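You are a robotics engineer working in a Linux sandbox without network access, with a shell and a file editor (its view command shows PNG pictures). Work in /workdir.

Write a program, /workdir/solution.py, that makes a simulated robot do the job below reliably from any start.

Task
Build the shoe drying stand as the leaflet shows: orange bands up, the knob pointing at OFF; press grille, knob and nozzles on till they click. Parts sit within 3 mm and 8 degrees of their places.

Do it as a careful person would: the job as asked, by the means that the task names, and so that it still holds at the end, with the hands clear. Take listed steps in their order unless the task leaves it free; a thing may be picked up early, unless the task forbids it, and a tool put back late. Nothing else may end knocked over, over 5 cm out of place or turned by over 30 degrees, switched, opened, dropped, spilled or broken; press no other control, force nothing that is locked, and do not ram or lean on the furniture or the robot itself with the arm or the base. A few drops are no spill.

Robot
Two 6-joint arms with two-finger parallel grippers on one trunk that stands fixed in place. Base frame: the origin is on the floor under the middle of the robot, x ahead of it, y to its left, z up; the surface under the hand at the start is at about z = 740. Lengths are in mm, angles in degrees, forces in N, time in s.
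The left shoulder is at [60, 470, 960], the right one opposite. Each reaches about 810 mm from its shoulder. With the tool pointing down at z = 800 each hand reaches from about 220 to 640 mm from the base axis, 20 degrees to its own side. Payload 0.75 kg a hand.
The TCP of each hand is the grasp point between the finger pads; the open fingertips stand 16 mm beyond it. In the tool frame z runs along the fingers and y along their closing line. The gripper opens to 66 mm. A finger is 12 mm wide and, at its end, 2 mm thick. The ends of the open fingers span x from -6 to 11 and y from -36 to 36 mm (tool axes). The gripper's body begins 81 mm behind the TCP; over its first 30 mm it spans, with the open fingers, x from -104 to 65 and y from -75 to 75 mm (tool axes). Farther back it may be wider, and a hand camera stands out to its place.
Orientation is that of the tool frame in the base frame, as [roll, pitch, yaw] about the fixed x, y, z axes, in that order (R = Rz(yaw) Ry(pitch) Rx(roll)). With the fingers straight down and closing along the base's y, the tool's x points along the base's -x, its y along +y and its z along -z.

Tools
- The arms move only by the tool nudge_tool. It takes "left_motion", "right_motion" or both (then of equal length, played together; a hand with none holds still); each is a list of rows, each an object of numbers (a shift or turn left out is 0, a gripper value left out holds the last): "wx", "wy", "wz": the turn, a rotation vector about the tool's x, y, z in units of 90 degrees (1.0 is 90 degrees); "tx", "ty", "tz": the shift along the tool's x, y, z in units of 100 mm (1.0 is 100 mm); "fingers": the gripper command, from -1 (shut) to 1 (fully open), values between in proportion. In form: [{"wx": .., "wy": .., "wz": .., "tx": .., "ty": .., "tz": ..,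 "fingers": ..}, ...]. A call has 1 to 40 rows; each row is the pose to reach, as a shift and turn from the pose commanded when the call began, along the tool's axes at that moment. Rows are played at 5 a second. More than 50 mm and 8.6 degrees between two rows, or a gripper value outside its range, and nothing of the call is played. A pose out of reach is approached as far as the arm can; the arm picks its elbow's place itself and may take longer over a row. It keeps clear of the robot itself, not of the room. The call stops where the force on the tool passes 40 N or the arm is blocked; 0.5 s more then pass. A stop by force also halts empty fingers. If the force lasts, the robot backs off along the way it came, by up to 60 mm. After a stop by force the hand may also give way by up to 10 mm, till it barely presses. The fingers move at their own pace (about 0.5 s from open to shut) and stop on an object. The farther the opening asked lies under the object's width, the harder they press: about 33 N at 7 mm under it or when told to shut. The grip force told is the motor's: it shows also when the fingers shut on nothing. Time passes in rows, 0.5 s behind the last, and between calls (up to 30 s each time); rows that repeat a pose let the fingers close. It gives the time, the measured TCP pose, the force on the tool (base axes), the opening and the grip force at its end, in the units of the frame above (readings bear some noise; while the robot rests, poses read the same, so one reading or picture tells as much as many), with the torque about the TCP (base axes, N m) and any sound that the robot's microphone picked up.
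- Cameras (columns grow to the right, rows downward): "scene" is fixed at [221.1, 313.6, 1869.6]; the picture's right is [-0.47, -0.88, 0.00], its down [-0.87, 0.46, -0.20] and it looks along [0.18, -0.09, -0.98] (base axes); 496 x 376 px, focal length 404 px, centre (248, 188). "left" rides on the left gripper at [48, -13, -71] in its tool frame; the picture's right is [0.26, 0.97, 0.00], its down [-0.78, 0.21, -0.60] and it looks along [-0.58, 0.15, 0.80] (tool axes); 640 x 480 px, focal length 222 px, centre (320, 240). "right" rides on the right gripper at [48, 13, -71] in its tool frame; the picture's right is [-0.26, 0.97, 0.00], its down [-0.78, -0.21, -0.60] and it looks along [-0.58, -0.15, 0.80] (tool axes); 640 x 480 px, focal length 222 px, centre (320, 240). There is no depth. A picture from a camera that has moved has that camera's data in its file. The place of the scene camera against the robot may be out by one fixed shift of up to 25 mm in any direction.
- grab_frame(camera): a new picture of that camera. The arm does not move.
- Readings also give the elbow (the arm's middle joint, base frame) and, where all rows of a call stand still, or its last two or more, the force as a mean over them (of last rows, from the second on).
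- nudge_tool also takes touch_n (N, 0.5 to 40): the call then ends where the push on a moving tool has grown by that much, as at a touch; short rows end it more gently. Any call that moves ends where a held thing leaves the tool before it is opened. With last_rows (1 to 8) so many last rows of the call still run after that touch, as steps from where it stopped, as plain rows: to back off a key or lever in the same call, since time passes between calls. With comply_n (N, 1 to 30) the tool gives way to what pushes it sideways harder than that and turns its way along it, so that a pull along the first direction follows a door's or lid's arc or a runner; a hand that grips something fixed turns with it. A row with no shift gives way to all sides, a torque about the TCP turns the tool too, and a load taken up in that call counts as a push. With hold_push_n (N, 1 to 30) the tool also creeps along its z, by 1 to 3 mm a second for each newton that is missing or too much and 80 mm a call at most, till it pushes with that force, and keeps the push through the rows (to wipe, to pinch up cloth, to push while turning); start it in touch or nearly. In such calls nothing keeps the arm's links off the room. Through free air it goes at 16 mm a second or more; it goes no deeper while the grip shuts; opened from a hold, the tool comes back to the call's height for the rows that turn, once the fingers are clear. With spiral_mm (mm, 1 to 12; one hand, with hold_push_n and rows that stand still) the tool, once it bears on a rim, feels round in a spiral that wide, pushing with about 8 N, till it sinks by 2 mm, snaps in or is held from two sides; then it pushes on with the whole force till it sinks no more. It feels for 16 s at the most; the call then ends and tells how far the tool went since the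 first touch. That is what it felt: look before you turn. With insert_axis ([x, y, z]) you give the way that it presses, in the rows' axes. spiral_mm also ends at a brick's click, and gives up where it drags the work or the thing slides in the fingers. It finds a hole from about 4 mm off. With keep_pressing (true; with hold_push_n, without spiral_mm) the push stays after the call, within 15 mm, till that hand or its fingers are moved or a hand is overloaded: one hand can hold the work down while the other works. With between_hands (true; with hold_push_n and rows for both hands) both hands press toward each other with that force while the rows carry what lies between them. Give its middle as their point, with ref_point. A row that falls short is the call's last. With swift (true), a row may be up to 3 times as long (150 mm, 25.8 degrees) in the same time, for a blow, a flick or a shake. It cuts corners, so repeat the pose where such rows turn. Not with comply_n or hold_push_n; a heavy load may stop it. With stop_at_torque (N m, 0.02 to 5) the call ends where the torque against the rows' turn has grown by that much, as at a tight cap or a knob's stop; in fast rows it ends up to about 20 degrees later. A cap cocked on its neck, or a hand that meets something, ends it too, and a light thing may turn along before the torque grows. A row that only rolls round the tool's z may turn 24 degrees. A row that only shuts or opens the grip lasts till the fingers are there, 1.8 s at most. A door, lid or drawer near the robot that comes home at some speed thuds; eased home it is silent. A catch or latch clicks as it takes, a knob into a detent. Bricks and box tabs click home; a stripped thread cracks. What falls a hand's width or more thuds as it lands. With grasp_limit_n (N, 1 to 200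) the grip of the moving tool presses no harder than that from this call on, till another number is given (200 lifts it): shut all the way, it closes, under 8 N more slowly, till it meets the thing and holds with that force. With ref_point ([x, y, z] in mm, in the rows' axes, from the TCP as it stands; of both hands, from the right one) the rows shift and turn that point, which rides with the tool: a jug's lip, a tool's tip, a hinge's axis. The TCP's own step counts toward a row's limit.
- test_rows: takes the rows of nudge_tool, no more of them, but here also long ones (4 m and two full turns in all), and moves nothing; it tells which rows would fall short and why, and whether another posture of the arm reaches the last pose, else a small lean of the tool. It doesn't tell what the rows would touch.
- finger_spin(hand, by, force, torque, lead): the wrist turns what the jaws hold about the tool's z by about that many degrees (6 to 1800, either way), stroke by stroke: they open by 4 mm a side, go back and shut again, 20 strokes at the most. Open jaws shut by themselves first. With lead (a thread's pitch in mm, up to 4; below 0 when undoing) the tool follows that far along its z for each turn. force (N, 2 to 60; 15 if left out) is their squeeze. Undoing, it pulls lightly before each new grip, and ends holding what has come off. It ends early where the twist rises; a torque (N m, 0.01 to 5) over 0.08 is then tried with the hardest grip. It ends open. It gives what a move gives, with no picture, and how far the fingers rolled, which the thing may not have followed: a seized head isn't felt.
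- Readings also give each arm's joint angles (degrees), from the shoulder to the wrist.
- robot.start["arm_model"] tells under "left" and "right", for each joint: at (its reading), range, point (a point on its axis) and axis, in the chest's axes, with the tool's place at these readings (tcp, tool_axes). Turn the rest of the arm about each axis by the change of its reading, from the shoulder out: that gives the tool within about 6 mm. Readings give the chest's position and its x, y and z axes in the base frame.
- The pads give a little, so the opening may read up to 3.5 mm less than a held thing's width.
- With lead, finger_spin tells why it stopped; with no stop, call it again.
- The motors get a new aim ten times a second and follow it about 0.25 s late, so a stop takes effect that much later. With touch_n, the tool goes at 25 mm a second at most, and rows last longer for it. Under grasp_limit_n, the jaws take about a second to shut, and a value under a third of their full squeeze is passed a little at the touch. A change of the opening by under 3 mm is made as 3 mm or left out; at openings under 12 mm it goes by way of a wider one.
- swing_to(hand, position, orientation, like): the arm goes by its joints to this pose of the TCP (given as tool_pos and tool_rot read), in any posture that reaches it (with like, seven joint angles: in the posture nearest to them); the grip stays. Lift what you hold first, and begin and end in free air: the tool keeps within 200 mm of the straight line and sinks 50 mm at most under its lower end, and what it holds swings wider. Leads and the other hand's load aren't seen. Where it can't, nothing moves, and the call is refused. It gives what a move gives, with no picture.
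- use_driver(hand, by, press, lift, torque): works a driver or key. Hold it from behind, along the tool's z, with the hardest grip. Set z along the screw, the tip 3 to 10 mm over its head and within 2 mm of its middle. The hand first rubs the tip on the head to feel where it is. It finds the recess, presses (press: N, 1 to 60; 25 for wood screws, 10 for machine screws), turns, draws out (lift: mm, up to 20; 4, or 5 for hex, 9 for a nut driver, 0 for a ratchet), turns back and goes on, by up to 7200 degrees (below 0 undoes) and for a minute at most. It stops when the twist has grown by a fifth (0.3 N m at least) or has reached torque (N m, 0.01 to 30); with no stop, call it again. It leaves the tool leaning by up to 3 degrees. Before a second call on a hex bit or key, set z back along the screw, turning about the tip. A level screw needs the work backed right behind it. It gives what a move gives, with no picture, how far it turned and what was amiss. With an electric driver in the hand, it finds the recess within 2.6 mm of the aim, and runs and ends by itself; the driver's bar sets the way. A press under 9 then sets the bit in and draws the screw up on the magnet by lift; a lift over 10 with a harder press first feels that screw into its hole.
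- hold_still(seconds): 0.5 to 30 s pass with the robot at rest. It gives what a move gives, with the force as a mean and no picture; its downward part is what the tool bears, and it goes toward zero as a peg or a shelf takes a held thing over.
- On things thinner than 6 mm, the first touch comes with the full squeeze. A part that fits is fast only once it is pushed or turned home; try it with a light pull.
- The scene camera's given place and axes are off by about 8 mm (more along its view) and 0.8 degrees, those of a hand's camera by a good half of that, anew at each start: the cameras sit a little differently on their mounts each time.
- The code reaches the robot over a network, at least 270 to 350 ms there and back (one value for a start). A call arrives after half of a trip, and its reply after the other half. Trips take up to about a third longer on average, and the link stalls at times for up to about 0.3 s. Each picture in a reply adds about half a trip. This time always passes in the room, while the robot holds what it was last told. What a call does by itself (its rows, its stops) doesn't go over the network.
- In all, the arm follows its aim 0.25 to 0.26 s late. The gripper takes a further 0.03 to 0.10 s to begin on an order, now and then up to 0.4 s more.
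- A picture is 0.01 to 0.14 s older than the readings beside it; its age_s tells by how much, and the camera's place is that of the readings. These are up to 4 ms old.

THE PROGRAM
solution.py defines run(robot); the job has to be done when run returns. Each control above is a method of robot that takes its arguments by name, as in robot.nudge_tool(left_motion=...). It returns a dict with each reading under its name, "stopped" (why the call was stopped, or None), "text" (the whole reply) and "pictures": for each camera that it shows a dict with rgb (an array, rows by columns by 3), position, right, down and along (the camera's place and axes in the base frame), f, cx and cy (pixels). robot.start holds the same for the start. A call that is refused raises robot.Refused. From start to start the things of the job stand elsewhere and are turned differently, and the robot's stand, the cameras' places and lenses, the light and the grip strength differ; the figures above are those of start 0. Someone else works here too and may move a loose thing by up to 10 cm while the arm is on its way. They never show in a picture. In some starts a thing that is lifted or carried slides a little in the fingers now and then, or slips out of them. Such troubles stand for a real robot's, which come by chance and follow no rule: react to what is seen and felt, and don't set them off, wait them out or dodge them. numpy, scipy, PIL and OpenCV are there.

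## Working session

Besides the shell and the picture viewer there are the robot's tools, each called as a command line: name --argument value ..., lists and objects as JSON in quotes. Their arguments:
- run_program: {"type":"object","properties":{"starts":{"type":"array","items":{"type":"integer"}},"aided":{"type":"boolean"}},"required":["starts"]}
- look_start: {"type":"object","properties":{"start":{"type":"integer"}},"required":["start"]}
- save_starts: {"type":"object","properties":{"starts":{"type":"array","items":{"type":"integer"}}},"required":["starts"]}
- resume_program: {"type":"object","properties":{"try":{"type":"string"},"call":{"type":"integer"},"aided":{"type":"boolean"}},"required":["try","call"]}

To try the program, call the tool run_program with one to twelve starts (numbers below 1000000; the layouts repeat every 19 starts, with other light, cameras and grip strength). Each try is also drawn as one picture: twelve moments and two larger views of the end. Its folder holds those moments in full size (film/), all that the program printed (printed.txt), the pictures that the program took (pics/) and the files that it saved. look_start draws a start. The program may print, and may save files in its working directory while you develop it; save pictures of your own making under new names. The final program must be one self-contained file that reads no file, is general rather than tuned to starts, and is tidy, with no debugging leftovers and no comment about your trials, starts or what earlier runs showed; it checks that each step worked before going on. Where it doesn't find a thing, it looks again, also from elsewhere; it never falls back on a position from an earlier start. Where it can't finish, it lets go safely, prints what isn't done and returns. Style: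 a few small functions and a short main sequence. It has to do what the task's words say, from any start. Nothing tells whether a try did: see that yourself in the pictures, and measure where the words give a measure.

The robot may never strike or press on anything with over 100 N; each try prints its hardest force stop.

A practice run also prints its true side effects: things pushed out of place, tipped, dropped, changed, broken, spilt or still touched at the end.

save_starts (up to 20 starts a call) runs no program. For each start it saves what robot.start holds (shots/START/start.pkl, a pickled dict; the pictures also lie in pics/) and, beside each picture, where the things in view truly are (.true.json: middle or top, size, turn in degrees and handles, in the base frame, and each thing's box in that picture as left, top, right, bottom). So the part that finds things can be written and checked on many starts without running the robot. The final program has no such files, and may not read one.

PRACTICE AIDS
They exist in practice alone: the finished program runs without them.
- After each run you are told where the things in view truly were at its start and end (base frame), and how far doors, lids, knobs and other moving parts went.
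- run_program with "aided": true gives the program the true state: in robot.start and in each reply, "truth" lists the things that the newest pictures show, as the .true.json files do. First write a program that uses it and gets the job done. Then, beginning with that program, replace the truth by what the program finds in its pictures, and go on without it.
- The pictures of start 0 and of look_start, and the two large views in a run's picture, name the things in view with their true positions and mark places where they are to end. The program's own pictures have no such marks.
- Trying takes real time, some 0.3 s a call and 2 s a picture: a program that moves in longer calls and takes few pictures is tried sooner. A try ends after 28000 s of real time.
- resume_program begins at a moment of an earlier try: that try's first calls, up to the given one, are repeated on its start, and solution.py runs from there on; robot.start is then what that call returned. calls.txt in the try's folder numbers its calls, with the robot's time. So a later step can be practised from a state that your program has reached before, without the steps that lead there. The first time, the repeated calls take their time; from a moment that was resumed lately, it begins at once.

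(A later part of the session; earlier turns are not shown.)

```bash
cd /workdir && cat src/c_views.py src/d_find.py
```

```text
# ---------------------------------------------------------------- pictures

FINGER = ((-5, 10, 0, 2, 16), (-11, 16, 0, 8, 0), (-17, 23, 0, 15, -20), (-25, 31, 0, 23, -50), (-22, 22, 0, 30, -72))


def fingers(gap):
    """The corners of the two fingers in the tool frame."""
    finger = block(*FINGER) + (0, gap / 2, 0)
    return finger, finger * (1, -1, 1)


class View:
    """A picture, with the true pose of its camera as the rig's model gives it."""

    def __init__(self, picture, rig, gap=None):
        self.rig, self.gap, self.reading = rig, gap, camera_reading(picture)
        self.rgb = cv2.GaussianBlur(np.array(picture["rgb"], np.float32), (0, 0), 0.6)
        self.focal, self.centre = picture["f"], np.array([picture["cx"], picture["cy"]]) - 0.5
        self.refresh()
        rig.views.add(self)

    def refresh(self):
        self.camera = self.rig.camera(self.reading)
        self.eye = self.camera[:3, 3]
        self.clear = np.ones(self.rgb.shape[:2], np.uint8)
        if self.gap is not None:
            for finger in fingers(self.gap):
                pixels, depth = self.project(carry(self.camera @ inverse(self.rig.lens), finger))
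                cv2.fillConvexPoly(self.clear, cv2.convexHull(pixels[depth > 3].astype(np.int32)), 0)
            self.clear = cv2.erode(self.clear, np.ones((9, 9)))

    def project(self, points):
        """The pixels and depths of points."""
        local = (points - self.eye) @ self.camera[:3, :3]
        return local[..., :2] / np.maximum(local[..., 2:], 1) * self.focal + self.centre, local[..., 2]

    def ground(self, pixel, height):
        """The point at this height over the table that a pixel shows."""
        ray = self.camera[:3, :3] @ np.append((pixel - self.centre) / self.focal, 1)
        return self.eye + ray * (TABLE + height - self.eye[2]) / min(ray[2], -1e-6)

    def shows(self, points):
        pixels, depth = self.project(points)
        return (sample(self.clear, pixels, cv2.INTER_NEAREST) > 0) & (depth > 20)

    @cached_property
    def colours(self):
        """For each colour, the mask of its pixels; white and dark are judged against the table's grey."""
        pixels = self.project(grid((300, 700), (-200, 600), 20, 0))[0]
        hue, saturation, value = cv2.split(cv2.cvtColor(self.rgb, cv2.COLOR_RGB2HSV))
        plain = sample(self.clear * (saturation < 0.3), pixels, cv2.INTER_NEAREST) > 0
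        grey = np.percentile(sample(value, pixels)[plain], 45) if plain.sum() > 20 else 130
        vivid, lightness = (saturation > 0.48) & (value > 30), np.log((value + 1) / grey)
        masks = {"blue": vivid & (abs(hue - 215) < 22), "orange": vivid & (abs(hue - 22) < 10),
                 "yellow": vivid & (abs(hue - 50) < 12), "red": vivid & (abs(hue - 183) > 171),
                 "white": np.clip(0.3 + lightness, 0, 1) * (saturation < 0.3), "dark": np.clip(-0.8 * lightness, 0, 1) * ~vivid}
        return {colour: np.uint8(255 * mask * self.clear) for colour, mask in masks.items()}


def sample(image, pixels, method=cv2.INTER_LINEAR):
    values = cv2.remap(image, np.atleast_3d(pixels[None] if pixels.ndim < 3 else pixels).astype(np.float32), None, method)
    return values[0] if pixels.ndim < 3 else values


def grid(xs, ys, step, height):
    x, y = np.meshgrid(np.arange(*xs, step), np.arange(*ys, step), indexing="ij")
    return np.dstack([x, y, np.full(x.shape, TABLE + height)])


class Sighting(NamedTuple):
    """Points of a thing, in its own frame, that a view shows at pixels; only the part along the normals counts."""
    view: View
    thing: Thing
    points: np.ndarray
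    normals: np.ndarray
    pixels: np.ndarray

    def misses(self):
        return ((self.view.project(carry(self.thing.pose, self.points))[0] - self.pixels) * self.normals).sum(1)


def outline(view, where, patch):
    """Points along the outline of a convex patch, with its outward normals in the picture."""
    pixels, depth = view.project(carry(where, patch))
    patch, pixels = patch[depth > 15], pixels[depth > 15]
    if len(patch) < 4:
        return np.zeros((0, 3)), np.zeros((0, 2))
    first = cv2.convexHull(pixels.astype(np.float32), returnPoints=False)[:, 0]
    second = np.roll(first, -1)
    sides = pixels[second] - pixels[first]
    lengths = np.linalg.norm(sides, axis=1) + 1e-6
    ends = np.cumsum(np.clip(lengths, 1, 100))
    count = np.arange(1.5, ends[-1], 3)
    side = np.searchsorted(ends, count)
    share = ((ends[side] - count) / np.clip(lengths[side], 1, 100))[:, None]
    return patch[first[side]] * share + patch[second[side]] * (1 - share), (sides[:, ::-1] * (1, -1) / lengths[:, None])[side]


def edges(view, thing, others):
    """The thing's edges that the view should show: points, normals and colour mixes; None if there are none."""
    pixel, depth = view.project(thing.middle)
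    if depth < -thing.kind.size or (abs(pixel - view.centre) - view.centre).max() * depth > 2 * view.focal * thing.kind.size:
        return None
    outlines = [outline(view, thing.pose, patch) for patch, _ in thing.kind.patches]
    points, normals = map(np.concatenate, zip(*outlines))
    if len(points) < 5:
        return None
    mixes = np.repeat([CONTRAST[colour] for _, colour in thing.kind.patches], [len(o[0]) for o in outlines], axis=0)
    world = carry(thing.pose, points)
    seen = view.shows(world)
    for other in {thing, *others}:
        seen[seen] = ~other.hides(world[seen], view.eye)
    return (points[seen], normals[seen], mixes[seen]) if seen.sum() >= 5 else None


def sight(view, thing, reach, others):
    """Looks for the thing's edges within reach pixels of where they should be."""
    if not (expected := edges(view, thing, others)):
        return None
    points, normals, mixes = expected
    pixels, steps = view.project(carry(thing.pose, points))[0], np.arange(-reach - 1.5, reach + 1.6, 0.5)
    lines = pixels[:, None] + normals[:, None] * steps[:, None]
    levels = np.einsum("ijk,ik->ij", sample(view.rgb, lines), mixes)
    drops = (levels[:, :-4] - levels[:, 4:]) * sample(view.clear, lines, cv2.INTER_NEAREST).min(1, keepdims=True)
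    steps = steps[3:-3]
    best = np.argmax(drops[:, 1:-1] * np.exp(-0.5 * (steps / reach) ** 2), axis=1)
    before, drop, after = (drops[np.arange(len(best)), best + i] for i in range(3))
    offsets = steps[best] + 0.25 * (before - after) / np.minimum(before - 2 * drop + after, -1e-6)
    found = (drop > 8) & (drop >= before) & (drop >= after)
    return Sighting(view, thing, points[found], normals[found], (pixels + normals * offsets[:, None])[found])


def support(views, thing, others=(), shifts=np.zeros(3), span=1.2):
    """How well the views bear out the thing's edges, up to 1; with several shifts, for each of them."""
    shifts, total, count = np.reshape(shifts, (-1, 1, 3)), 0, 20
    for view in views:
        if expected := edges(view, thing, others):
            points, normals, mixes = (part[::1 if len(shifts) == 1 else 1 + len(part) // 30] for part in expected)
            pixels = view.project(carry(thing.pose, points) + shifts)[0]
            drops = ((sample(view.rgb, pixels - span * normals) - sample(view.rgb, pixels + span * normals)) * mixes).sum(2)
            total = total + (np.clip(drops / 20, -1, 1) * sample(view.clear, pixels, cv2.INTER_NEAREST)).sum(1)
            count += len(points)
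    return (total / count + np.zeros(len(shifts))).squeeze()[()]


def adjust(sightings, free, tolerance):
    """One step that brings the free things and rigs into line with the sightings."""
    ends = np.cumsum([len(item.error) for item in free])
    columns = {item: np.arange(end - len(item.error), end) for item, end in zip(free, ends)}
    prior = np.concatenate([item.spread for item in free]) ** -2.0
    system, pull = np.diag(prior), prior * np.concatenate([item.error for item in free])
    rig_motions = {view: view.rig.motions(view.reading) for view in {s.view for s in sightings} if view.rig in columns}
    for seen in sightings:
        view, misses, world = seen.view, seen.misses(), carry(seen.thing.pose, seen.points)
        pixels, depth = view.project(world)
        outward = -((pixels - view.centre) * seen.normals).sum(1)
        slopes = np.c_[seen.normals * view.focal, outward] @ view.camera[:3, :3].T / np.maximum(depth, 15)[:, None]
        movers = [(columns[seen.thing], seen.thing.motions())] if seen.thing in columns else []
        movers += [(columns[view.rig], -rig_motions[view])] if view in rig_motions else []
        index, motions = map(np.concatenate, zip(*movers))
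        rows = np.c_[np.cross(world, slopes), slopes] @ motions.T
        weights = 1 / (tolerance ** 2 + misses ** 2) / math.sqrt(1 + len(misses) / 4)
        system[np.ix_(index, index)] += rows.T @ (rows * weights[:, None])
        pull[index] += rows.T @ (weights * misses)
    step = -np.linalg.solve(system, pull)
    for item in free:
        item.correct(step[columns[item]])


def fit(views, things, reaches, others=(), rigs=()):
    """Fits the things, and the rigs if any, to the edges in the views."""
    for reach in reaches:
        sightings = [s for view in views for thing in things if (s := sight(view, thing, reach, others))]
        for _ in range(2):
            adjust(sightings, [*things, *rigs], reach / 4)

# ---------------------------------------------------------------- finding things

AREA = (200, 900), (-480, 920)
CELL = 4


def blobs(view, kind):
    """The middles of the spots that have the colour and the size of this part."""
    for contour in cv2.findContours(view.colours[kind.colour], cv2.RETR_EXTERNAL, cv2.CHAIN_APPROX_SIMPLE)[0]:
        moments = cv2.moments(cv2.convexHull(contour))
        if moments["m00"] > 20:
            pixel = np.array([moments["m10"], moments["m01"]]) / moments["m00"]
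            place = view.ground(pixel, kind.height / 2)
            whole = view.project(kind.corners - kind.middle + place)[0]
            share = moments["m00"] / (cv2.contourArea(cv2.convexHull(whole.astype(np.float32))) + 1)
            if 0.55 < share < 1.9 and angle(view.eye - place, UP) < 62:
                yield pixel


def align(views):
    """Calibrates the rigs roughly, so that the coloured parts fall on the same places from all views."""
    spots = {kind: [(view, pixel) for view in views for pixel in blobs(view, kind)] for kind in (CUP, CEDAR, FILTER, KNOB)}
    for radius in (70, 55, 45, 35, 25, 18, 12):
        sightings = []
        for kind, left in spots.items():
            while len(left) > 1:
                places = np.array([view.ground(pixel, kind.height / 2) for view, pixel in left])
                apart = np.linalg.norm(places[:, None] - places, axis=2)
                densest = np.exp(-2 * (apart / radius) ** 2).sum(1).argmax()
                mark, group = Thing(kind, pose(places[densest] - kind.middle)), apart[densest] < radius
                nearest = {left[i][0]: left[i][1] for i in np.argsort(-apart[densest]) if group[i]}
                sightings += [Sighting(view, mark, np.tile(kind.middle, (2, 1)), np.eye(2), pixel)
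                              for view, pixel in nearest.items() if len(nearest) > 1]
                left = [spot for spot, taken in zip(left, group) if not taken]
        for _ in range(2):
            adjust(sightings, list({s.thing for s in sightings} | {view.rig for view in views}), radius / 8)


def votes(views, colour, height):
    """Maps of the table: how much the views show the colour at this height, and how much they see there."""
    points = grid(*AREA, CELL, height)
    shown, seen = np.zeros((2, *points.shape[:2]), np.float32)
    for view in views:
        pixels, depth = view.project(points)
        steep = (view.eye[2] - TABLE - height) / np.linalg.norm(points - view.eye, axis=2)
        weight = sample(view.clear, pixels) * (depth > 20) * np.clip(steep - 0.25, 0, 0.5)
        shown += weight * sample(view.colours[colour], pixels) / 255
        seen += weight
    return shown, seen


def peaks(maps, inside, around, count):
    """The places where the colour stands out most in a window against its surroundings, with the contrast."""
    means = []
    for window in (inside, around):
        shown, seen = (cv2.filter2D(image, -1, np.float32(window / window.sum())) for image in maps)
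        means.append((shown + 0.01 * (means or [0])[0]) / (seen + 0.01))
    contrast = (means[0] - means[1]) * maps[1] / (maps[1] + 0.3)
    tops = np.argwhere((contrast == ndimage.maximum_filter(contrast, 7)) & (contrast > 0.02))
    tops = sorted(map(tuple, tops), key=lambda cell: -contrast[cell])[:count]
    return [(contrast[cell], np.append(np.multiply(cell, CELL) + np.array(AREA)[:, 0], TABLE)) for cell in tops]


def window(reach):
    """The offsets of the cells round a place."""
    side = np.arange(-(reach // CELL), reach // CELL + 1) * CELL
    return np.dstack(np.meshgrid(side, side, [0], indexing="ij"))


def nearest(views, point, count):
    return sorted((view for view in views if view.shows(point[None])[0]), key=lambda view: math.dist(view.eye, point))[:count]


def find_stand(views):
    maps, guesses = votes(views, "white", DECK - 10), []
    for yaw in range(0, 180, 4):
        outside = (abs(carry(spin(-yaw), window(210)))[..., :2] - (170, 75)).max(2)
        guesses += [(contrast, yaw, place) for contrast, place in peaks(maps, outside < 0, abs(outside - 12) < 12, 1)]
    _, yaw, place = max(guesses, key=lambda guess: guess[0])
    stands = [Thing(STAND, pose(place, (0, 0, yaw + half))) for half in (0, 180)]
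    for stand in stands:
        fit(views, [stand], (10, 7, 5, 3))
    return max(stands, key=lambda stand: support(views, stand, span=2))


def find_leaflet(views, stand):
    """Finds the lower edge of the leaflet, which faces the robot from behind the base."""
    (shown, seen), guesses = votes(views, "white", 2), []
    for yaw in range(-110, -69, 2):
        x, y, _ = carry(spin(-yaw), window(240)).transpose(2, 0, 1)
        inside = (abs(x) < 210) & (abs(y - 8) < 8)
        found = peaks((shown, seen), inside, (abs(x) < 235) & (abs(y) < 16) & ~inside, 6)
        guesses += [(contrast, yaw, place) for contrast, place in found if place[0] > stand.middle[0] + 60]
    _, yaw, place = max(guesses, key=lambda guess: guess[0])
    return Thing(LEAFLET, pose(place, (0, 0, yaw)))


def resting(kind, way):
    """The pose of a part that rests on the origin in this way."""
    height = kind.radius if way == "lying" else kind.height / 2
    return pose((0, 0, height), (0, {"upright": 0, "lying": 90, "upside down": 180}[way], 0)) @ pose(-kind.middle)


def settle(views, kind, guesses, known, reach=20):
    """The thing, shifted by up to reach from one of the guessed poses, that the views bear out best."""
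    shifts = window(reach).reshape(-1, 3)
    scores = np.array([support(views, Thing(kind, guess), known, shifts, 2.5) for guess in guesses])
    things = [Thing(kind, shifted(guesses[i], shifts[scores[i].argmax()])) for i in np.argsort(-scores.max(1))[:2]]
    for thing in things:
        fit(views, [thing], (4, 3, 2), known)
    return max(((support(views, thing, known), thing) for thing in things), key=lambda pair: pair[0])


def candidates(views, kind, way, known, count=40):
    """Things of this kind that the views may show, each with its support."""
    rest = resting(kind, way)
    apart = np.linalg.norm(window(kind.radius + 20), axis=2)
    middle = carry(rest, kind.middle)
    maps = votes(views, kind.colour, middle[2] if way == "lying" else kind.height - 3)
    for _, place in peaks(maps, apart <= kind.radius, abs(apart - kind.radius - 12) < 8, count):
        near = nearest(views, place + middle, 5)
        if near and all(thing.distance(place + middle) > 5 for thing in known):
            yaws = range(0, 360, 24) if way == "lying" or kind is KNOB else [0]
            score, thing = settle(near, kind, [pose(place, (0, 0, yaw)) @ rest for yaw in yaws], known)
            if all(other.distance(thing.middle) > 0.8 * kind.radius for other in known):
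                yield score, thing
```

```bash
cd /workdir && cat src/e_reach.py src/f_hand.py src/g_plan.py
```

```text
# ---------------------------------------------------------------- reach and clearance

HAND_BOXES = (((-22, 22), (-75, 75), (-95, -72)), ((43, 65), (-23, 23), (-88, -68)),
              ((-38, 15), (-20, 20), (-135, -95)), ((-112, -62), (-22, 22), (-135, -95)))


@lru_cache
def hand_points(gap):
    """Points all over the hand in the tool frame, and the radius of a ball round each."""
    sections = np.array([[np.interp(z, [row[4] for row in FINGER[::-1]], column[::-1]) for column in zip(*FINGER)]
                         for z in (16, 10, 3, -6, -16, -27, -38, -50, -62)])
    points = [(x, side * (gap / 2 + y), z) for x0, x1, y0, y1, z in sections
              for x in (x0, (x0 + x1) / 2, x1) for y in (y0, y1) for side in (-1, 1)]
    for box in HAND_BOXES:
        points += product(*(np.linspace(low, high, 2 + (high - low) // 24) for low, high in box))
    return np.array(points + [(0, 0, -150), (0, 0, -180), (0, 0, -215)]), np.r_[np.zeros(len(points)), 38, 38, 42]


def clearance(points, radii, things, floor=0):
    """For each set of balls, its distance from the things and from the table (plus floor), up to 40 mm."""
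    room = np.minimum(points[..., 2] - TABLE + floor - radii, 40)
    radii = np.broadcast_to(radii, room.shape)
    for thing in things:
        near = ((points - thing.middle) ** 2).sum(-1) < (thing.kind.size + radii + 30) ** 2
        if near.any():
            room[near] = np.minimum(room[near], thing.distance(points[near]) - radii[near])
    return room.min(-1)


def hand_clearance(tools, gap, things, floor=0, load=None):
    """The clearance of the hand at each pose; load holds the points of a carried part in the tool frame."""
    points, radii = hand_points(round(gap))
    if load is not None:
        points, radii = np.r_[points, load], np.r_[radii, np.zeros(len(load))]
    return clearance(points @ tools[:, :3, :3].transpose(0, 2, 1) + tools[:, None, :3, 3], radii, things, floor)


def strain(joints):
    """A cost of postures that grows toward the joints' limits and singular points, and is infinite there."""
    heading, lift, elbow, roll, bend, twist = np.moveaxis(joints, -1, 0)
    margins = np.array([(elbow - 24) / 35, (160 - elbow) / 25, (lift + 60) / 25, (70 - lift) / 14, (110 - abs(heading)) / 20,
                        (130 - abs(roll)) / 60, (bend - 7) / 30, (122 - bend) / 15, (168 - abs(twist)) / 40])
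    return np.where((margins > 0).all(0), 3 * (np.maximum(1 - margins, 0) ** 2).sum(0), np.inf)


def raised(model, tool, height):
    """The tool lifted to the height, and drawn toward the shoulder as far as the reach asks for."""
    inward = (model.shoulder[:3, 3] - tool[:3, 3]) * (1, 1, 0)
    tools = np.array([shifted(tool, UP * max(0, height - tool[2, 3]) + inward * share) for share in np.arange(0, 0.5, 0.02)])
    return tools[np.isfinite(strain(model.joints_for(tools))).argmax()]


def straight(model, start, end):
    """Joint angles along the straight way between two poses."""
    step = np.r_[turn_of(end @ inverse(start)), end[:3, 3] - start[:3, 3]]
    shares = np.linspace(0, 1, 2 + int(np.linalg.norm(step) / 10))
    return model.joints_for(np.array([nudged(start, step * share) for share in shares]))


def route(model, start, end, gap, things, load=None):
    """Joint angles along the lowest clear way: straight up, across and straight down."""
    best = -np.inf, None
    for height in range(int(max(start[2, 3], end[2, 3])), 1200, 25):
        rise, fall = straight(model, start, raised(model, start, height)), straight(model, raised(model, end, height), end)
        if np.isnan(np.r_[rise, fall]).any():
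            continue
        path = np.r_[rise, np.linspace(rise[-1], fall[0], 3 + int(abs(fall[0] - rise[-1]).max() / 2))[1:-1], fall]
        frames = np.array([model.frames(joints) for joints in path])
        tools, forearms = frames[:, -1], np.linspace(frames[:, 2, :3, 3], frames[:, 4, :3, 3], 7, axis=1)
        room = np.minimum(hand_clearance(tools, gap, things, 10, load), clearance(forearms, 40, things))
        needed = np.minimum.reduce([np.full(len(path), 22), *(
            room[i] - 3 + 0.3 * np.linalg.norm((tools - tools[i])[:, :2].reshape(-1, 8) * (60, 60, 60, 1, 60, 60, 60, 1), axis=1)
            for i in (0, -1))])
        best = max(best, ((room - needed).min(), path), key=lambda pair: pair[0])
        if best[0] >= 0:
            break
    if best[0] < -12:
        raise Trouble("no clear way")
    return best[1]

# ---------------------------------------------------------------- moving an arm

OPEN = 66
REST = {"left": shifted(pointing(35, 0), (320, 660, 1060)), "right": shifted(pointing(0, 0), (330, -470, 1060))}


def numbers(values):
    return [float(value) for value in values]


def row_for(step, **more):
    """The row of nudge_tool for a step in the tool frame."""
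    return dict(zip(("wx", "wy", "wz", "tx", "ty", "tz"), numbers([*turn_of(step) / 90, *step[:3, 3] / 100])), **more)


def gripper_value(gap):
    return float(np.clip(gap / 33 - 1, -1, 1))


class Arm:
    """One arm. Its soft joints are commanded ahead of their goals by their sag and their friction."""

    def __init__(self, robot, side):
        self.robot, self.side, self.model = robot, side, ArmModel(robot.start, side)
        self.reply, self.command, self.slack, self.held = robot.start, None, np.zeros(6), None

    @property
    def joints(self):
        return solve_joints(self.model.shoulder, tool_reading(self.reply, self.side))

    @property
    def tool(self):
        return self.model.frames(self.joints)[-1]

    @property
    def gap(self):
        return self.reply[self.side + "_finger_gap"]

    def look(self):
        return View(self.robot.grab_frame(camera=self.side)["pictures"][self.side], self.model, self.gap)

    def nudge(self, rows, **options):
        self.reply = self.robot.nudge_tool(**{self.side + "_motion": rows}, **options)

    def swing(self, tool):
        """Goes by the joints to a pose as the readings give it; for free air only."""
        turn = Rotation.from_matrix(tool[:3, :3]).as_euler("xyz", degrees=True)
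        self.reply = self.robot.swing_to(hand=self.side, position=numbers(tool[:3, 3]), orientation=numbers(turn))
        self.command, self.slack = tool, np.zeros(6)

    def servo(self, joints):
        """The sag and the friction of each joint in this posture, in degrees."""
        _, _, elbow, _, wrist, _, tool = (frame[:3, 3] - self.model.shoulder[:3, 3] for frame in chain(self.model.shoulder, joints))
        outward = spin(joints[0])[:3, 0]
        load = (0.96 * elbow + 0.9 * wrist + 0.5 * tool) @ outward * 0.0098
        return np.array([0, 0.1 - 0.15 * load, -0.45, 0, 0, 0]), np.array([0.15, 0.5 + 0.03 * load, 0.33, 0.15, 0.15, 0.15])

    def play(self, aims, **more):
        """Commands these joint angles, one row each."""
        tools = [chain(self.model.shoulder, joints)[-1] for joints in aims]
        for first in range(0, len(tools), 40):
            self.nudge([row_for(inverse(self.command) @ tool, **more) for tool in tools[first:first + 40]])
            self.command = tools[first:first + 40][-1]
            if self.reply["stopped"]:
                self.command = tool_reading(self.reply, self.side)
                raise Trouble("the arm was stopped: " + str(self.reply["stopped"]))

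    def follow(self, path, speed=1.0, **more):
        """Moves along a path of joint angles, easing in and out."""
        tools = np.array([chain(self.model.shoulder, joints)[-1] for joints in path])
        lengths = [max(math.dist(a[:3, 3], b[:3, 3]) / 32, np.linalg.norm(turn_of(inverse(a) @ b)) / 6.5) / speed + 1e-6
                   for a, b in zip(tools, tools[1:])]
        ends = np.r_[0, np.cumsum(np.maximum(lengths, abs(np.diff(path, axis=0)).max(1) / 9))]
        steps = [0.5]
        while sum(steps) < ends[-1]:
            count = len(steps) + 1
            steps = [min(1, 0.3 * (i + 1), 0.2 * (count - i)) for i in range(count)]
        goals = np.array([np.interp(np.r_[0, np.cumsum(steps)] * ends[-1] / sum(steps), ends, column) for column in path.T]).T
        aims = []
        for before, goal in zip(goals, goals[1:]):
            sag, friction = self.servo(goal)
            self.slack = np.clip(self.slack + np.clip((goal - before) / 0.08, -1.2, 1.2), -1, 1)
            aims.append(goal + sag + self.slack * friction)
        self.play(aims, **more)

    def glide(self, tool, speed=0.5, **more):
        path = straight(self.model, self.tool, tool)
        if np.isnan(path).any():
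            raise Trouble("out of reach")
        self.follow(path, speed, **more)

    def home_in(self, tool, tolerance=1.0, tries=4):
        """Corrects what the joints fell short or ran over."""
        goal = self.model.joints_for(tool)
        for _ in range(tries):
            miss = (tool - self.tool)[:3, 3] * (1, 1, 0.5)
            if np.linalg.norm(miss) < tolerance:
                break
            short = goal - self.joints
            short *= abs(short) > (0.04, 0.06, 0.08, 0.25, 0.2, 0.5)
            slack = np.where(short, np.sign(short), self.slack)
            aim = solve_joints(self.model.shoulder, self.command) + short + 0.85 * (slack - self.slack) * self.servo(goal)[1]
            self.slack = slack
            self.play([aim, aim])

# ---------------------------------------------------------------- planning a move

LEANS, ROLLS, TURNS = (0, 12, 21, *range(27, 66, 6), *range(72, 145, 9), 160, 180), (0, 180), range(0, 360, 10)
# Where the pads take a part: how high on it, how far the fingertips reach past that point, and at what cost.
HOLDS = {FILTER: ((14, 6, 0), (16, 4, 1.5)), GRILLE: ((15, 9, 0), (19, 5, 1.5)), KNOB: ((12, 7, 0), (15, 4, 1.5)),
         CUP: ((13.5, 8, 0), (14, 4, 1.5)), CEDAR: ((22, 7, 0), (26, 4, 1.5)), SHORT_TUBE: ((62, 15, 0), (78, 7, 1.5)),
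         LONG_TUBE: ((100, 15, 0), (122, 7, 1.5)), NOZZLE: ((23, 13, 0), (30, 5, 1.5), (12, 5, 2))}
HOVER = 70


@lru_cache
def grasps(kind):
    """Tool poses in the part's frame, by hold, lean, roll and turn about the part's axis."""
    return np.array([[[[shifted(pointing(turn, lean, roll), UP * height) @ pose((-1.5, 0, depth - 16)) for turn in TURNS]
                       for roll in ROLLS] for lean in LEANS] for height, depth, _ in HOLDS[kind]])


def opening(kind):
    return min(OPEN, 2 * kind.radius + 16)


def hold_costs(arms, kind, where, things=None):
    """The cost of each grasp of a part at this pose, for each arm; without things, their nearness is left out."""
    tools = where @ grasps(kind)
    usable = (tools[..., 2, 2] < 0.05) & (abs(tools[..., 2, 1]) < 0.7)
    costs = np.full((len(arms), *usable.shape), np.inf)
    for cost, arm in zip(costs, arms):
        low, high = (strain(arm.model.joints_for(pose(UP * lift) @ tools[usable])) for lift in (0, HOVER))
        cost[usable] = np.maximum(low, 0.7 * high)
    costs += 1.5 * (1 + tools[..., 2, 2]) + 15 * tools[..., 2, 1] ** 2 + np.array(HOLDS[kind])[:, 2, None, None, None]
    if things is not None:
        usable = np.isfinite(costs).any(0)
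        room = hand_clearance(tools[usable], opening(kind), things, 10)
        costs[:, usable] += np.where(room > 1, 6 * np.maximum(1 - room / 14, 0) ** 2, np.inf)
    return costs


def best_carry(kind, picks, drops):
    """The cheapest pair of grasps that hold the part alike: its cost, and the index of each."""
    costs = picks + (drops if kind is KNOB else drops.min(-1, keepdims=True))
    pick = np.unravel_index(costs.argmin(), costs.shape)
    return costs[pick], pick, pick if kind is KNOB else (*pick[:-1], drops[pick[:-1]].argmin())


class Move(NamedTuple):
    arm: Arm
    grasp: np.ndarray
    goal: np.ndarray
    final: bool


def plan(arms, part, seat, things, spots):
    """The next move of a part: onto its seat if one arm can do that well, else to a spot from where one can."""
    kind = part.kind
    picks, seats = hold_costs(arms, kind, part.pose, things), hold_costs(arms, kind, seat, things)
    options = [(*best_carry(kind, picks, seats), seat)]

    def by_way_of(where, obstacles):
        stops = hold_costs(arms, kind, where, obstacles)
        cost, pick, drop = best_carry(kind, picks, stops)
        return cost + best_carry(kind, stops, seats)[0] + 1.5, pick, drop, where

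    if options[0][0] > picks.min() + seats.min() + 2:
        shoulders = np.array([arms[costs.reshape(2, -1).min(1).argmin()].model.shoulder[:3, 3] for costs in (picks, seats)])
        room = np.min([thing.distance(spots + 20 * UP) for thing in things], axis=0) - kind.size
        merit = np.minimum(room, 60) - np.maximum(np.linalg.norm(spots[:, None] - shoulders, axis=2).max(1), 520) / 2
        ways = ["lying"] if kind is NOZZLE else ["upright"] if part.pose[2, 2] > 0.9 else ["upright", "lying"]
        stops = [pose(spots[i], (0, 0, yaw)) @ resting(kind, way) for i in np.argsort(-merit + 1000 * (room < 12))[:14]
                 if room[i] >= 12 for way in ways for yaw in (range(0, 360, 30) if way == "lying" or kind is KNOB else [0])]
        for hope, *_, where in sorted((by_way_of(where, None) for where in stops), key=lambda option: option[0])[:40]:
            if hope > min(option[0] for option in options) - 0.4:
                break
            options.append(by_way_of(where, things))
    cost, pick, drop, where = min(options, key=lambda option: option[0])
    if not np.isfinite(cost):
        raise Trouble("no grasp leads there")
    grasp = grasps(kind)[pick[1:]]
    return Move(arms[pick[0]], grasp, where @ grasps(kind)[drop[1:]] @ inverse(grasp), where is seat), cost, pick, drop
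```

```bash
cd /workdir && cat dev/head.py dev/e1.py lib.py survey_test.py t6.py
```

```text
import pickle, glob, time
np.set_printoptions(linewidth=200, suppress=True, precision=2)
ALLK={k.name:k for k in (CUP,CEDAR,FILTER,KNOB,GRILLE,SHORT_TUBE,LONG_TUBE,NOZZLE,STAND,LEAFLET)}
class Recorder:
    def __init__(self, robot):
        self.robot, self.start, self.Refused, self.n = robot, robot.start, robot.Refused, 0
        self.f = open('rec.pkl', 'wb'); pickle.dump(robot.start, self.f)
    def __getattr__(self, name):
        def call(**kw):
            r = getattr(self.robot, name)(**kw); self.n += 1
            pickle.dump((name, kw, r), self.f); self.f.flush()
            return r
        return call
def load_world(robot):
    for f in glob.glob('/workdir/worlds/*.pkl'):
        w = pickle.load(open(f, 'rb'))
        if np.allclose(w['key'], robot.start['left_tool_pos'], atol=0.3): return w
def extra(reply):
    return ' | '.join(l for l in reply['text'].split('\n') if not l.startswith(('left_', 'right_', 'chest', 't:')))
def run(robot):
    robot = Recorder(robot); w = load_world(robot); arms = [Arm(robot, h) for h in ('left', 'right')]
    for a in arms: a.model.correct(w['cal'][a.side])
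    T = [Thing(ALLK[n], P) for n, P in w['things']]; stand = [t for t in T if t.kind is STAND][0]
    for a in arms[::-1]: a.swing(REST[a.side])
    spots = grid((300, 600), (-200, 500), 30, 0).reshape(-1, 3)
    S = lambda xy, z, yaw=0: stand.pose @ pose((*xy, z), (0, 0, yaw))
    def err(arm, tool): return (inverse(spin(arm.joints[0])) @ (arm.tool - tool))[:3, 3], arm.joints - arm.model.joints_for(tool)
    def say(tag, arm, tool=None):
        r = arm.reply; print(robot.n, 't%.0f' % r['t'], tag, *(err(arm, tool) if tool is not None else ()), 'F', r[arm.side + '_wrist_force'], 'gap', arm.gap, r[arm.side + '_finger_force'], extra(r), flush=True)
    def home(arm, tool, tag):
        say(tag, arm, tool)
        for i in range(3):
            n = robot.n; arm.home_in(tool, 0.8, 1)
            if robot.n > n: say('  home', arm, tool)
    jobs = [(FILTER, WELL, DECK, 54, 0, 6), (GRILLE, WELL, DECK, 54, 0, 25), (KNOB, SHAFT, DECK, 59, -90, 25), (CUP, SPIGOTS[0], DECK, SPIGOT_TOP, 0, 5),
            (SHORT_TUBE, SPIGOTS[0], DECK + 2, SPIGOT_TOP, 0, 8), (CEDAR, SPIGOTS[0], DECK + 77, DECK + 87, 0, 5), (NOZZLE, SPIGOTS[0], DECK + 67, DECK + 87, 0, 25)]
    for kind, xy, z, entry, yaw, force in jobs:
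        seat = S(xy, z, yaw); part = min((t for t in T if t.kind is kind), key=lambda t: math.dist(t.middle[:2], (300, 470)))
        others = [t for t in T if t is not part]
        m, cost, pick, drop = plan(arms, part, shifted(seat, UP * 8), others, spots); arm = m.arm
        print('=====', kind.name, arm.side, cost, pick, drop, m.final)
        tool = part.pose @ m.grasp
        arm.follow(route(arm.model, arm.tool, shifted(tool, UP * HOVER), OPEN, T), fingers=gripper_value(opening(kind))); say('hover', arm, shifted(tool, UP * HOVER))
        v = arm.look(); before = part.middle; part.put(part.pose); s0 = support([v], part, T); fit([v], [part], (6, 4, 2), T); print('refit', part.middle - before, s0, support([v], part, T))
        tool = shifted(tool, part.middle - before) if kind not in (KNOB, NOZZLE) else part.pose @ m.grasp
        arm.glide(shifted(tool, UP * 25)); home(arm, shifted(tool, UP * 25), 'low')
        arm.glide(tool, 0.3); home(arm, tool, 'at part')
        arm.nudge([dict(fingers=-1)]); say('closed', arm, tool)
        grip = inverse(tool) @ (part.pose if kind in (KNOB, NOZZLE) else tool @ inverse(m.grasp))
        goal = shifted(m.goal, UP * (TABLE + entry - m.goal[2, 3]))
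        above = shifted(goal, UP * 25) @ m.grasp
        arm.follow(route(arm.model, arm.tool, above, arm.gap, others, carry(grip, kind.corners))); say('above', arm, above)
        mate = stand if kind not in (CEDAR, NOZZLE) else tube_
        for lift in (4, 3):
            v = arm.look(); part.put(arm.tool @ grip, (1.5, 8, 1.5 if kind is not KNOB else 5, 4, 1.5, 4), arm.tool); fit([v], [part], (12, 8, 5, 3, 2), T)
            grip = inverse(arm.tool) @ part.pose; print('in hand', part.error, support([v], part, T))
            before = mate.pose; mate.put(mate.pose, (0, 0, 1, 3, 3, 0) if mate is stand else (1, 1, 0, 3, 3, 1)); fit([v], [mate], (5, 3, 2), T); print('mate', mate.error, support([v], mate, T))
            goal = shifted(goal, (mate.pose @ inverse(before) @ goal)[:3, 3] - goal[:3, 3])
            tool = shifted(goal, UP * lift) @ inverse(grip)
            if lift == 4: arm.glide(tool, 0.3)
            home(arm, tool, 'entry')
        down = numbers(-arm.command[2, :3])
        arm.nudge([dict(tz=0)] * 3, hold_push_n=force, spiral_mm=5, insert_axis=down); say('pressed', arm, tool)
        print('part now', (inverse(stand.pose) @ arm.tool @ grip)[:3, 3], 'tilt', angle((arm.tool @ grip)[:3, 2], UP))
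        v = arm.look(); part.put(arm.tool @ grip, (1.5, 8, 1.5, 4, 1.5, 6), arm.tool); fit([v], [part], (8, 5, 3, 2), T); print('in hand', part.error, support([v], part, T), (inverse(stand.pose) @ part.pose)[:3, 3])
        arm.nudge([dict(fingers=gripper_value(opening(kind)))]); say('opened', arm, tool)
        t0 = arm.tool
        arm.nudge([row_for(pose(-np.array(down) * d)) for d in (8, 20, 35, 50, 60)]); say('up', arm, shifted(t0, UP * 60))
        v = arm.look(); part.put(part.pose, (2, 2, 5, 3, 3, 5)); fit([v], [part], (8, 5, 3, 2), T); print('placed', support([v], part, T), (inverse(stand.pose) @ part.pose)[:3, 3], angle(part.pose[:3, 2], UP))
        arm.swing(shifted(tool_reading(arm.reply, arm.side), UP * 15)); say('swung', arm)
        if kind is SHORT_TUBE: tube_ = part
    arm.swing(REST[arm.side])
import os; os.environ['OMP_NUM_THREADS']='1'; os.environ['OPENBLAS_NUM_THREADS']='1'
import glob,pickle,json,time,sys
open('/workdir/build.py','w').write(''.join(open(f).read() for f in sorted(glob.glob('/workdir/src/*.py'))))
from build import *
from tools import sheet
cv2.setNumThreads(1)
np.set_printoptions(linewidth=220,suppress=True,precision=2)
KINDS={'drip cup':CUP,'short air tube':SHORT_TUBE,'long air tube':LONG_TUBE,'cedar insert':CEDAR,'air filter':FILTER,'air nozzle':NOZZLE,'drying stand base':STAND}
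def survey_views(k):
    d=pickle.load(open(glob.glob('/workdir/runs/00[78]_start%d/log.pkl'%k)[0],'rb'))
    rigs={'scene':SceneCamera(),'left':ArmModel(d['start'],'left'),'right':ArmModel(d['start'],'right')}
    return rigs,[View(l['pic'],rigs[l['hand']],None if l['hand']=='scene' else 66) for l in d['log']]
def truth(k):
    out={}
    for f in glob.glob('/workdir/shots/%d/pics/000_*.true.json'%k):
        for t in json.load(open(f))['things']:
            kind=KINDS[t['name']]; c=np.array(t['centre'],float)
            if kind is NOZZLE: P=pose((c[0],c[1],TABLE+20.5),(0,0,t['yaw']))@pose(turn=(0,90,0))@pose(-kind.middle)
            else: P=pose((c[0],c[1],TABLE),(0,0,t['yaw']))
            out[tuple(c)]=Thing(kind,P)
    return list(out.values())
def draw(view,things,s=1.0,edges=False,crop=None):
    im=cv2.resize(np.clip(view.rgb,0,255).astype(np.uint8),None,fx=s,fy=s,interpolation=cv2.INTER_CUBIC)
    pt=lambda U:(((U+.5)*s-.5)*16).astype(np.int32)
    cs=cv2.findContours(view.clear,cv2.RETR_LIST,cv2.CHAIN_APPROX_SIMPLE)[0]
    cv2.polylines(im,[pt(c) for c in cs],True,(255,0,255),1,cv2.LINE_AA,4)
    for t in things:
        if edges:
            S=sight(view,t,2,things)
            if S:
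                for u in pt(S.pixels): cv2.circle(im,tuple(map(int,u)),14,(255,0,0),-1,cv2.LINE_AA,4)
        for P,c in t.kind.patches:
            U,z=view.project(carry(t.pose,P))
            if (z>15).sum()>3: cv2.polylines(im,[cv2.convexHull(pt(U[z>15]))],True,(0,255,0),1,cv2.LINE_AA,4)
    if crop: im=im[int(crop[1]*s):int(crop[3]*s),int(crop[0]*s):int(crop[2]*s)]
    return im
ALLK={k.name:k for k in (CUP,CEDAR,FILTER,KNOB,GRILLE,SHORT_TUBE,LONG_TUBE,NOZZLE,STAND,LEAFLET)}
class FakeRobot:
    def __init__(self,k): self.start=pickle.load(open(f'/workdir/shots/{k}/start.pkl','rb'))
def world(k):
    w=pickle.load(open(f'/workdir/worlds/{k}.pkl','rb')); r=FakeRobot(k); arms=[Arm(r,h) for h in('left','right')]
    for a in arms: a.model.correct(w['cal'][a.side])
    return arms,[Thing(ALLK[n],P) for n,P in w['things']]

SURVEY = {"left": ((330, 700, 990, 20, 0, 0), (520, 640, 980, 10, 15, -75), (400, 480, 970, 0, -10, 60), (540, 400, 980, -10, 10, -140),
                   (300, 330, 990, -60, 15, -20), (440, 230, 950, 10, 20, 10), (540, 130, 970, -35, 30, 140), (380, 60, 990, -50, 0, -50), (480, 300, 950, -70, 20, 30)),
          "right": ((300, -290, 990, 20, 0, 0), (520, -230, 980, 25, 15, 70), (400, -90, 970, 45, -10, -70), (530, -70, 980, 40, 25, -140),
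                    (290, 30, 990, 65, 15, 70), (440, 80, 970, 55, 35, 10), (490, -20, 950, 20, 30, -30), (380, 20, 970, 80, 20, 150), (450, -150, 950, 70, 20, 30))}
PARK = {"left": (130, 800, 1080, 78, 0), "right": (300, -560, 1080, -20, 0)}
import pickle
def run(robot):
    log=[]
    def go(h,T):
        robot.swing_to(hand=h,position=list(map(float,T[:3,3])),orientation=list(map(float,Rotation.from_matrix(T[:3,:3]).as_euler('xyz',degrees=True))))
    def park(h): go(h,shifted(pointing(*PARK[h][3:]),PARK[h][:3]))
    def snap(h):
        r=robot.hold_still(seconds=0.5); g=robot.grab_frame(camera=h); log.append(dict(hand=h,r=r,pic=g['pictures'][h]))
    park('right'); park('left'); snap('scene')
    for h in('left','right'):
        for s in SURVEY[h]:
            go(h,shifted(pointing(*s[3:]),s[:3])); snap(h)
        park(h)
    pickle.dump(dict(log=log,start=robot.start),open('log.pkl','wb'))
from lib import *
for k in map(int,sys.argv[1:]):
    rigs,V=survey_views(k); t0=time.time(); align(V); T=truth(k)
    stand=find_stand(V); known=[stand]
    cs=[c for kind,n in ((CUP,4),(CEDAR,4),(FILTER,1),(KNOB,1)) for s,c in sorted(candidates(V,kind,'upright',known,n+3),key=lambda c:-c[0])[:n]]
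    fit(V,[stand]+cs,(8,6,4,3,2,2),[stand]+cs,list(rigs.values())); t1=time.time()
    V=V[1:]
    L=find_leaflet(V,stand); known.append(L); t2=time.time()
    tb=[t for t in T if t.kind is STAND][0]; print(k,'stand',stand.middle-tb.middle,turn_of(inverse(tb.pose)@stand.pose)[2].round(1),'leaflet',L.pose[:2,3],turn_of(L.pose)[2].round())
    for kind,n in ((CUP,4),(CEDAR,4),(FILTER,1),(KNOB,1),(GRILLE,1),(SHORT_TUBE,2),(LONG_TUBE,2),(NOZZLE,4)):
        C=sorted(candidates(V,kind,'lying' if kind is NOZZLE else 'upright',known),key=lambda c:-c[0])
        def tag(c):
            m=min(T,key=lambda t:math.dist(t.middle[:2],c.middle[:2])); d=math.dist(m.middle[:2],c.middle[:2])
            return '?' if d>25 else ('(%.0f)'%d if m.kind is kind else m.kind.name[:2])
        print('   %-12s'%kind.name,' '.join('%.2f%s'%(s,tag(c)) for s,c in C[:n+3]))
    print('   times %.1f %.1f %.1f'%(t1-t0,t2-t1,time.time()-t2))
```

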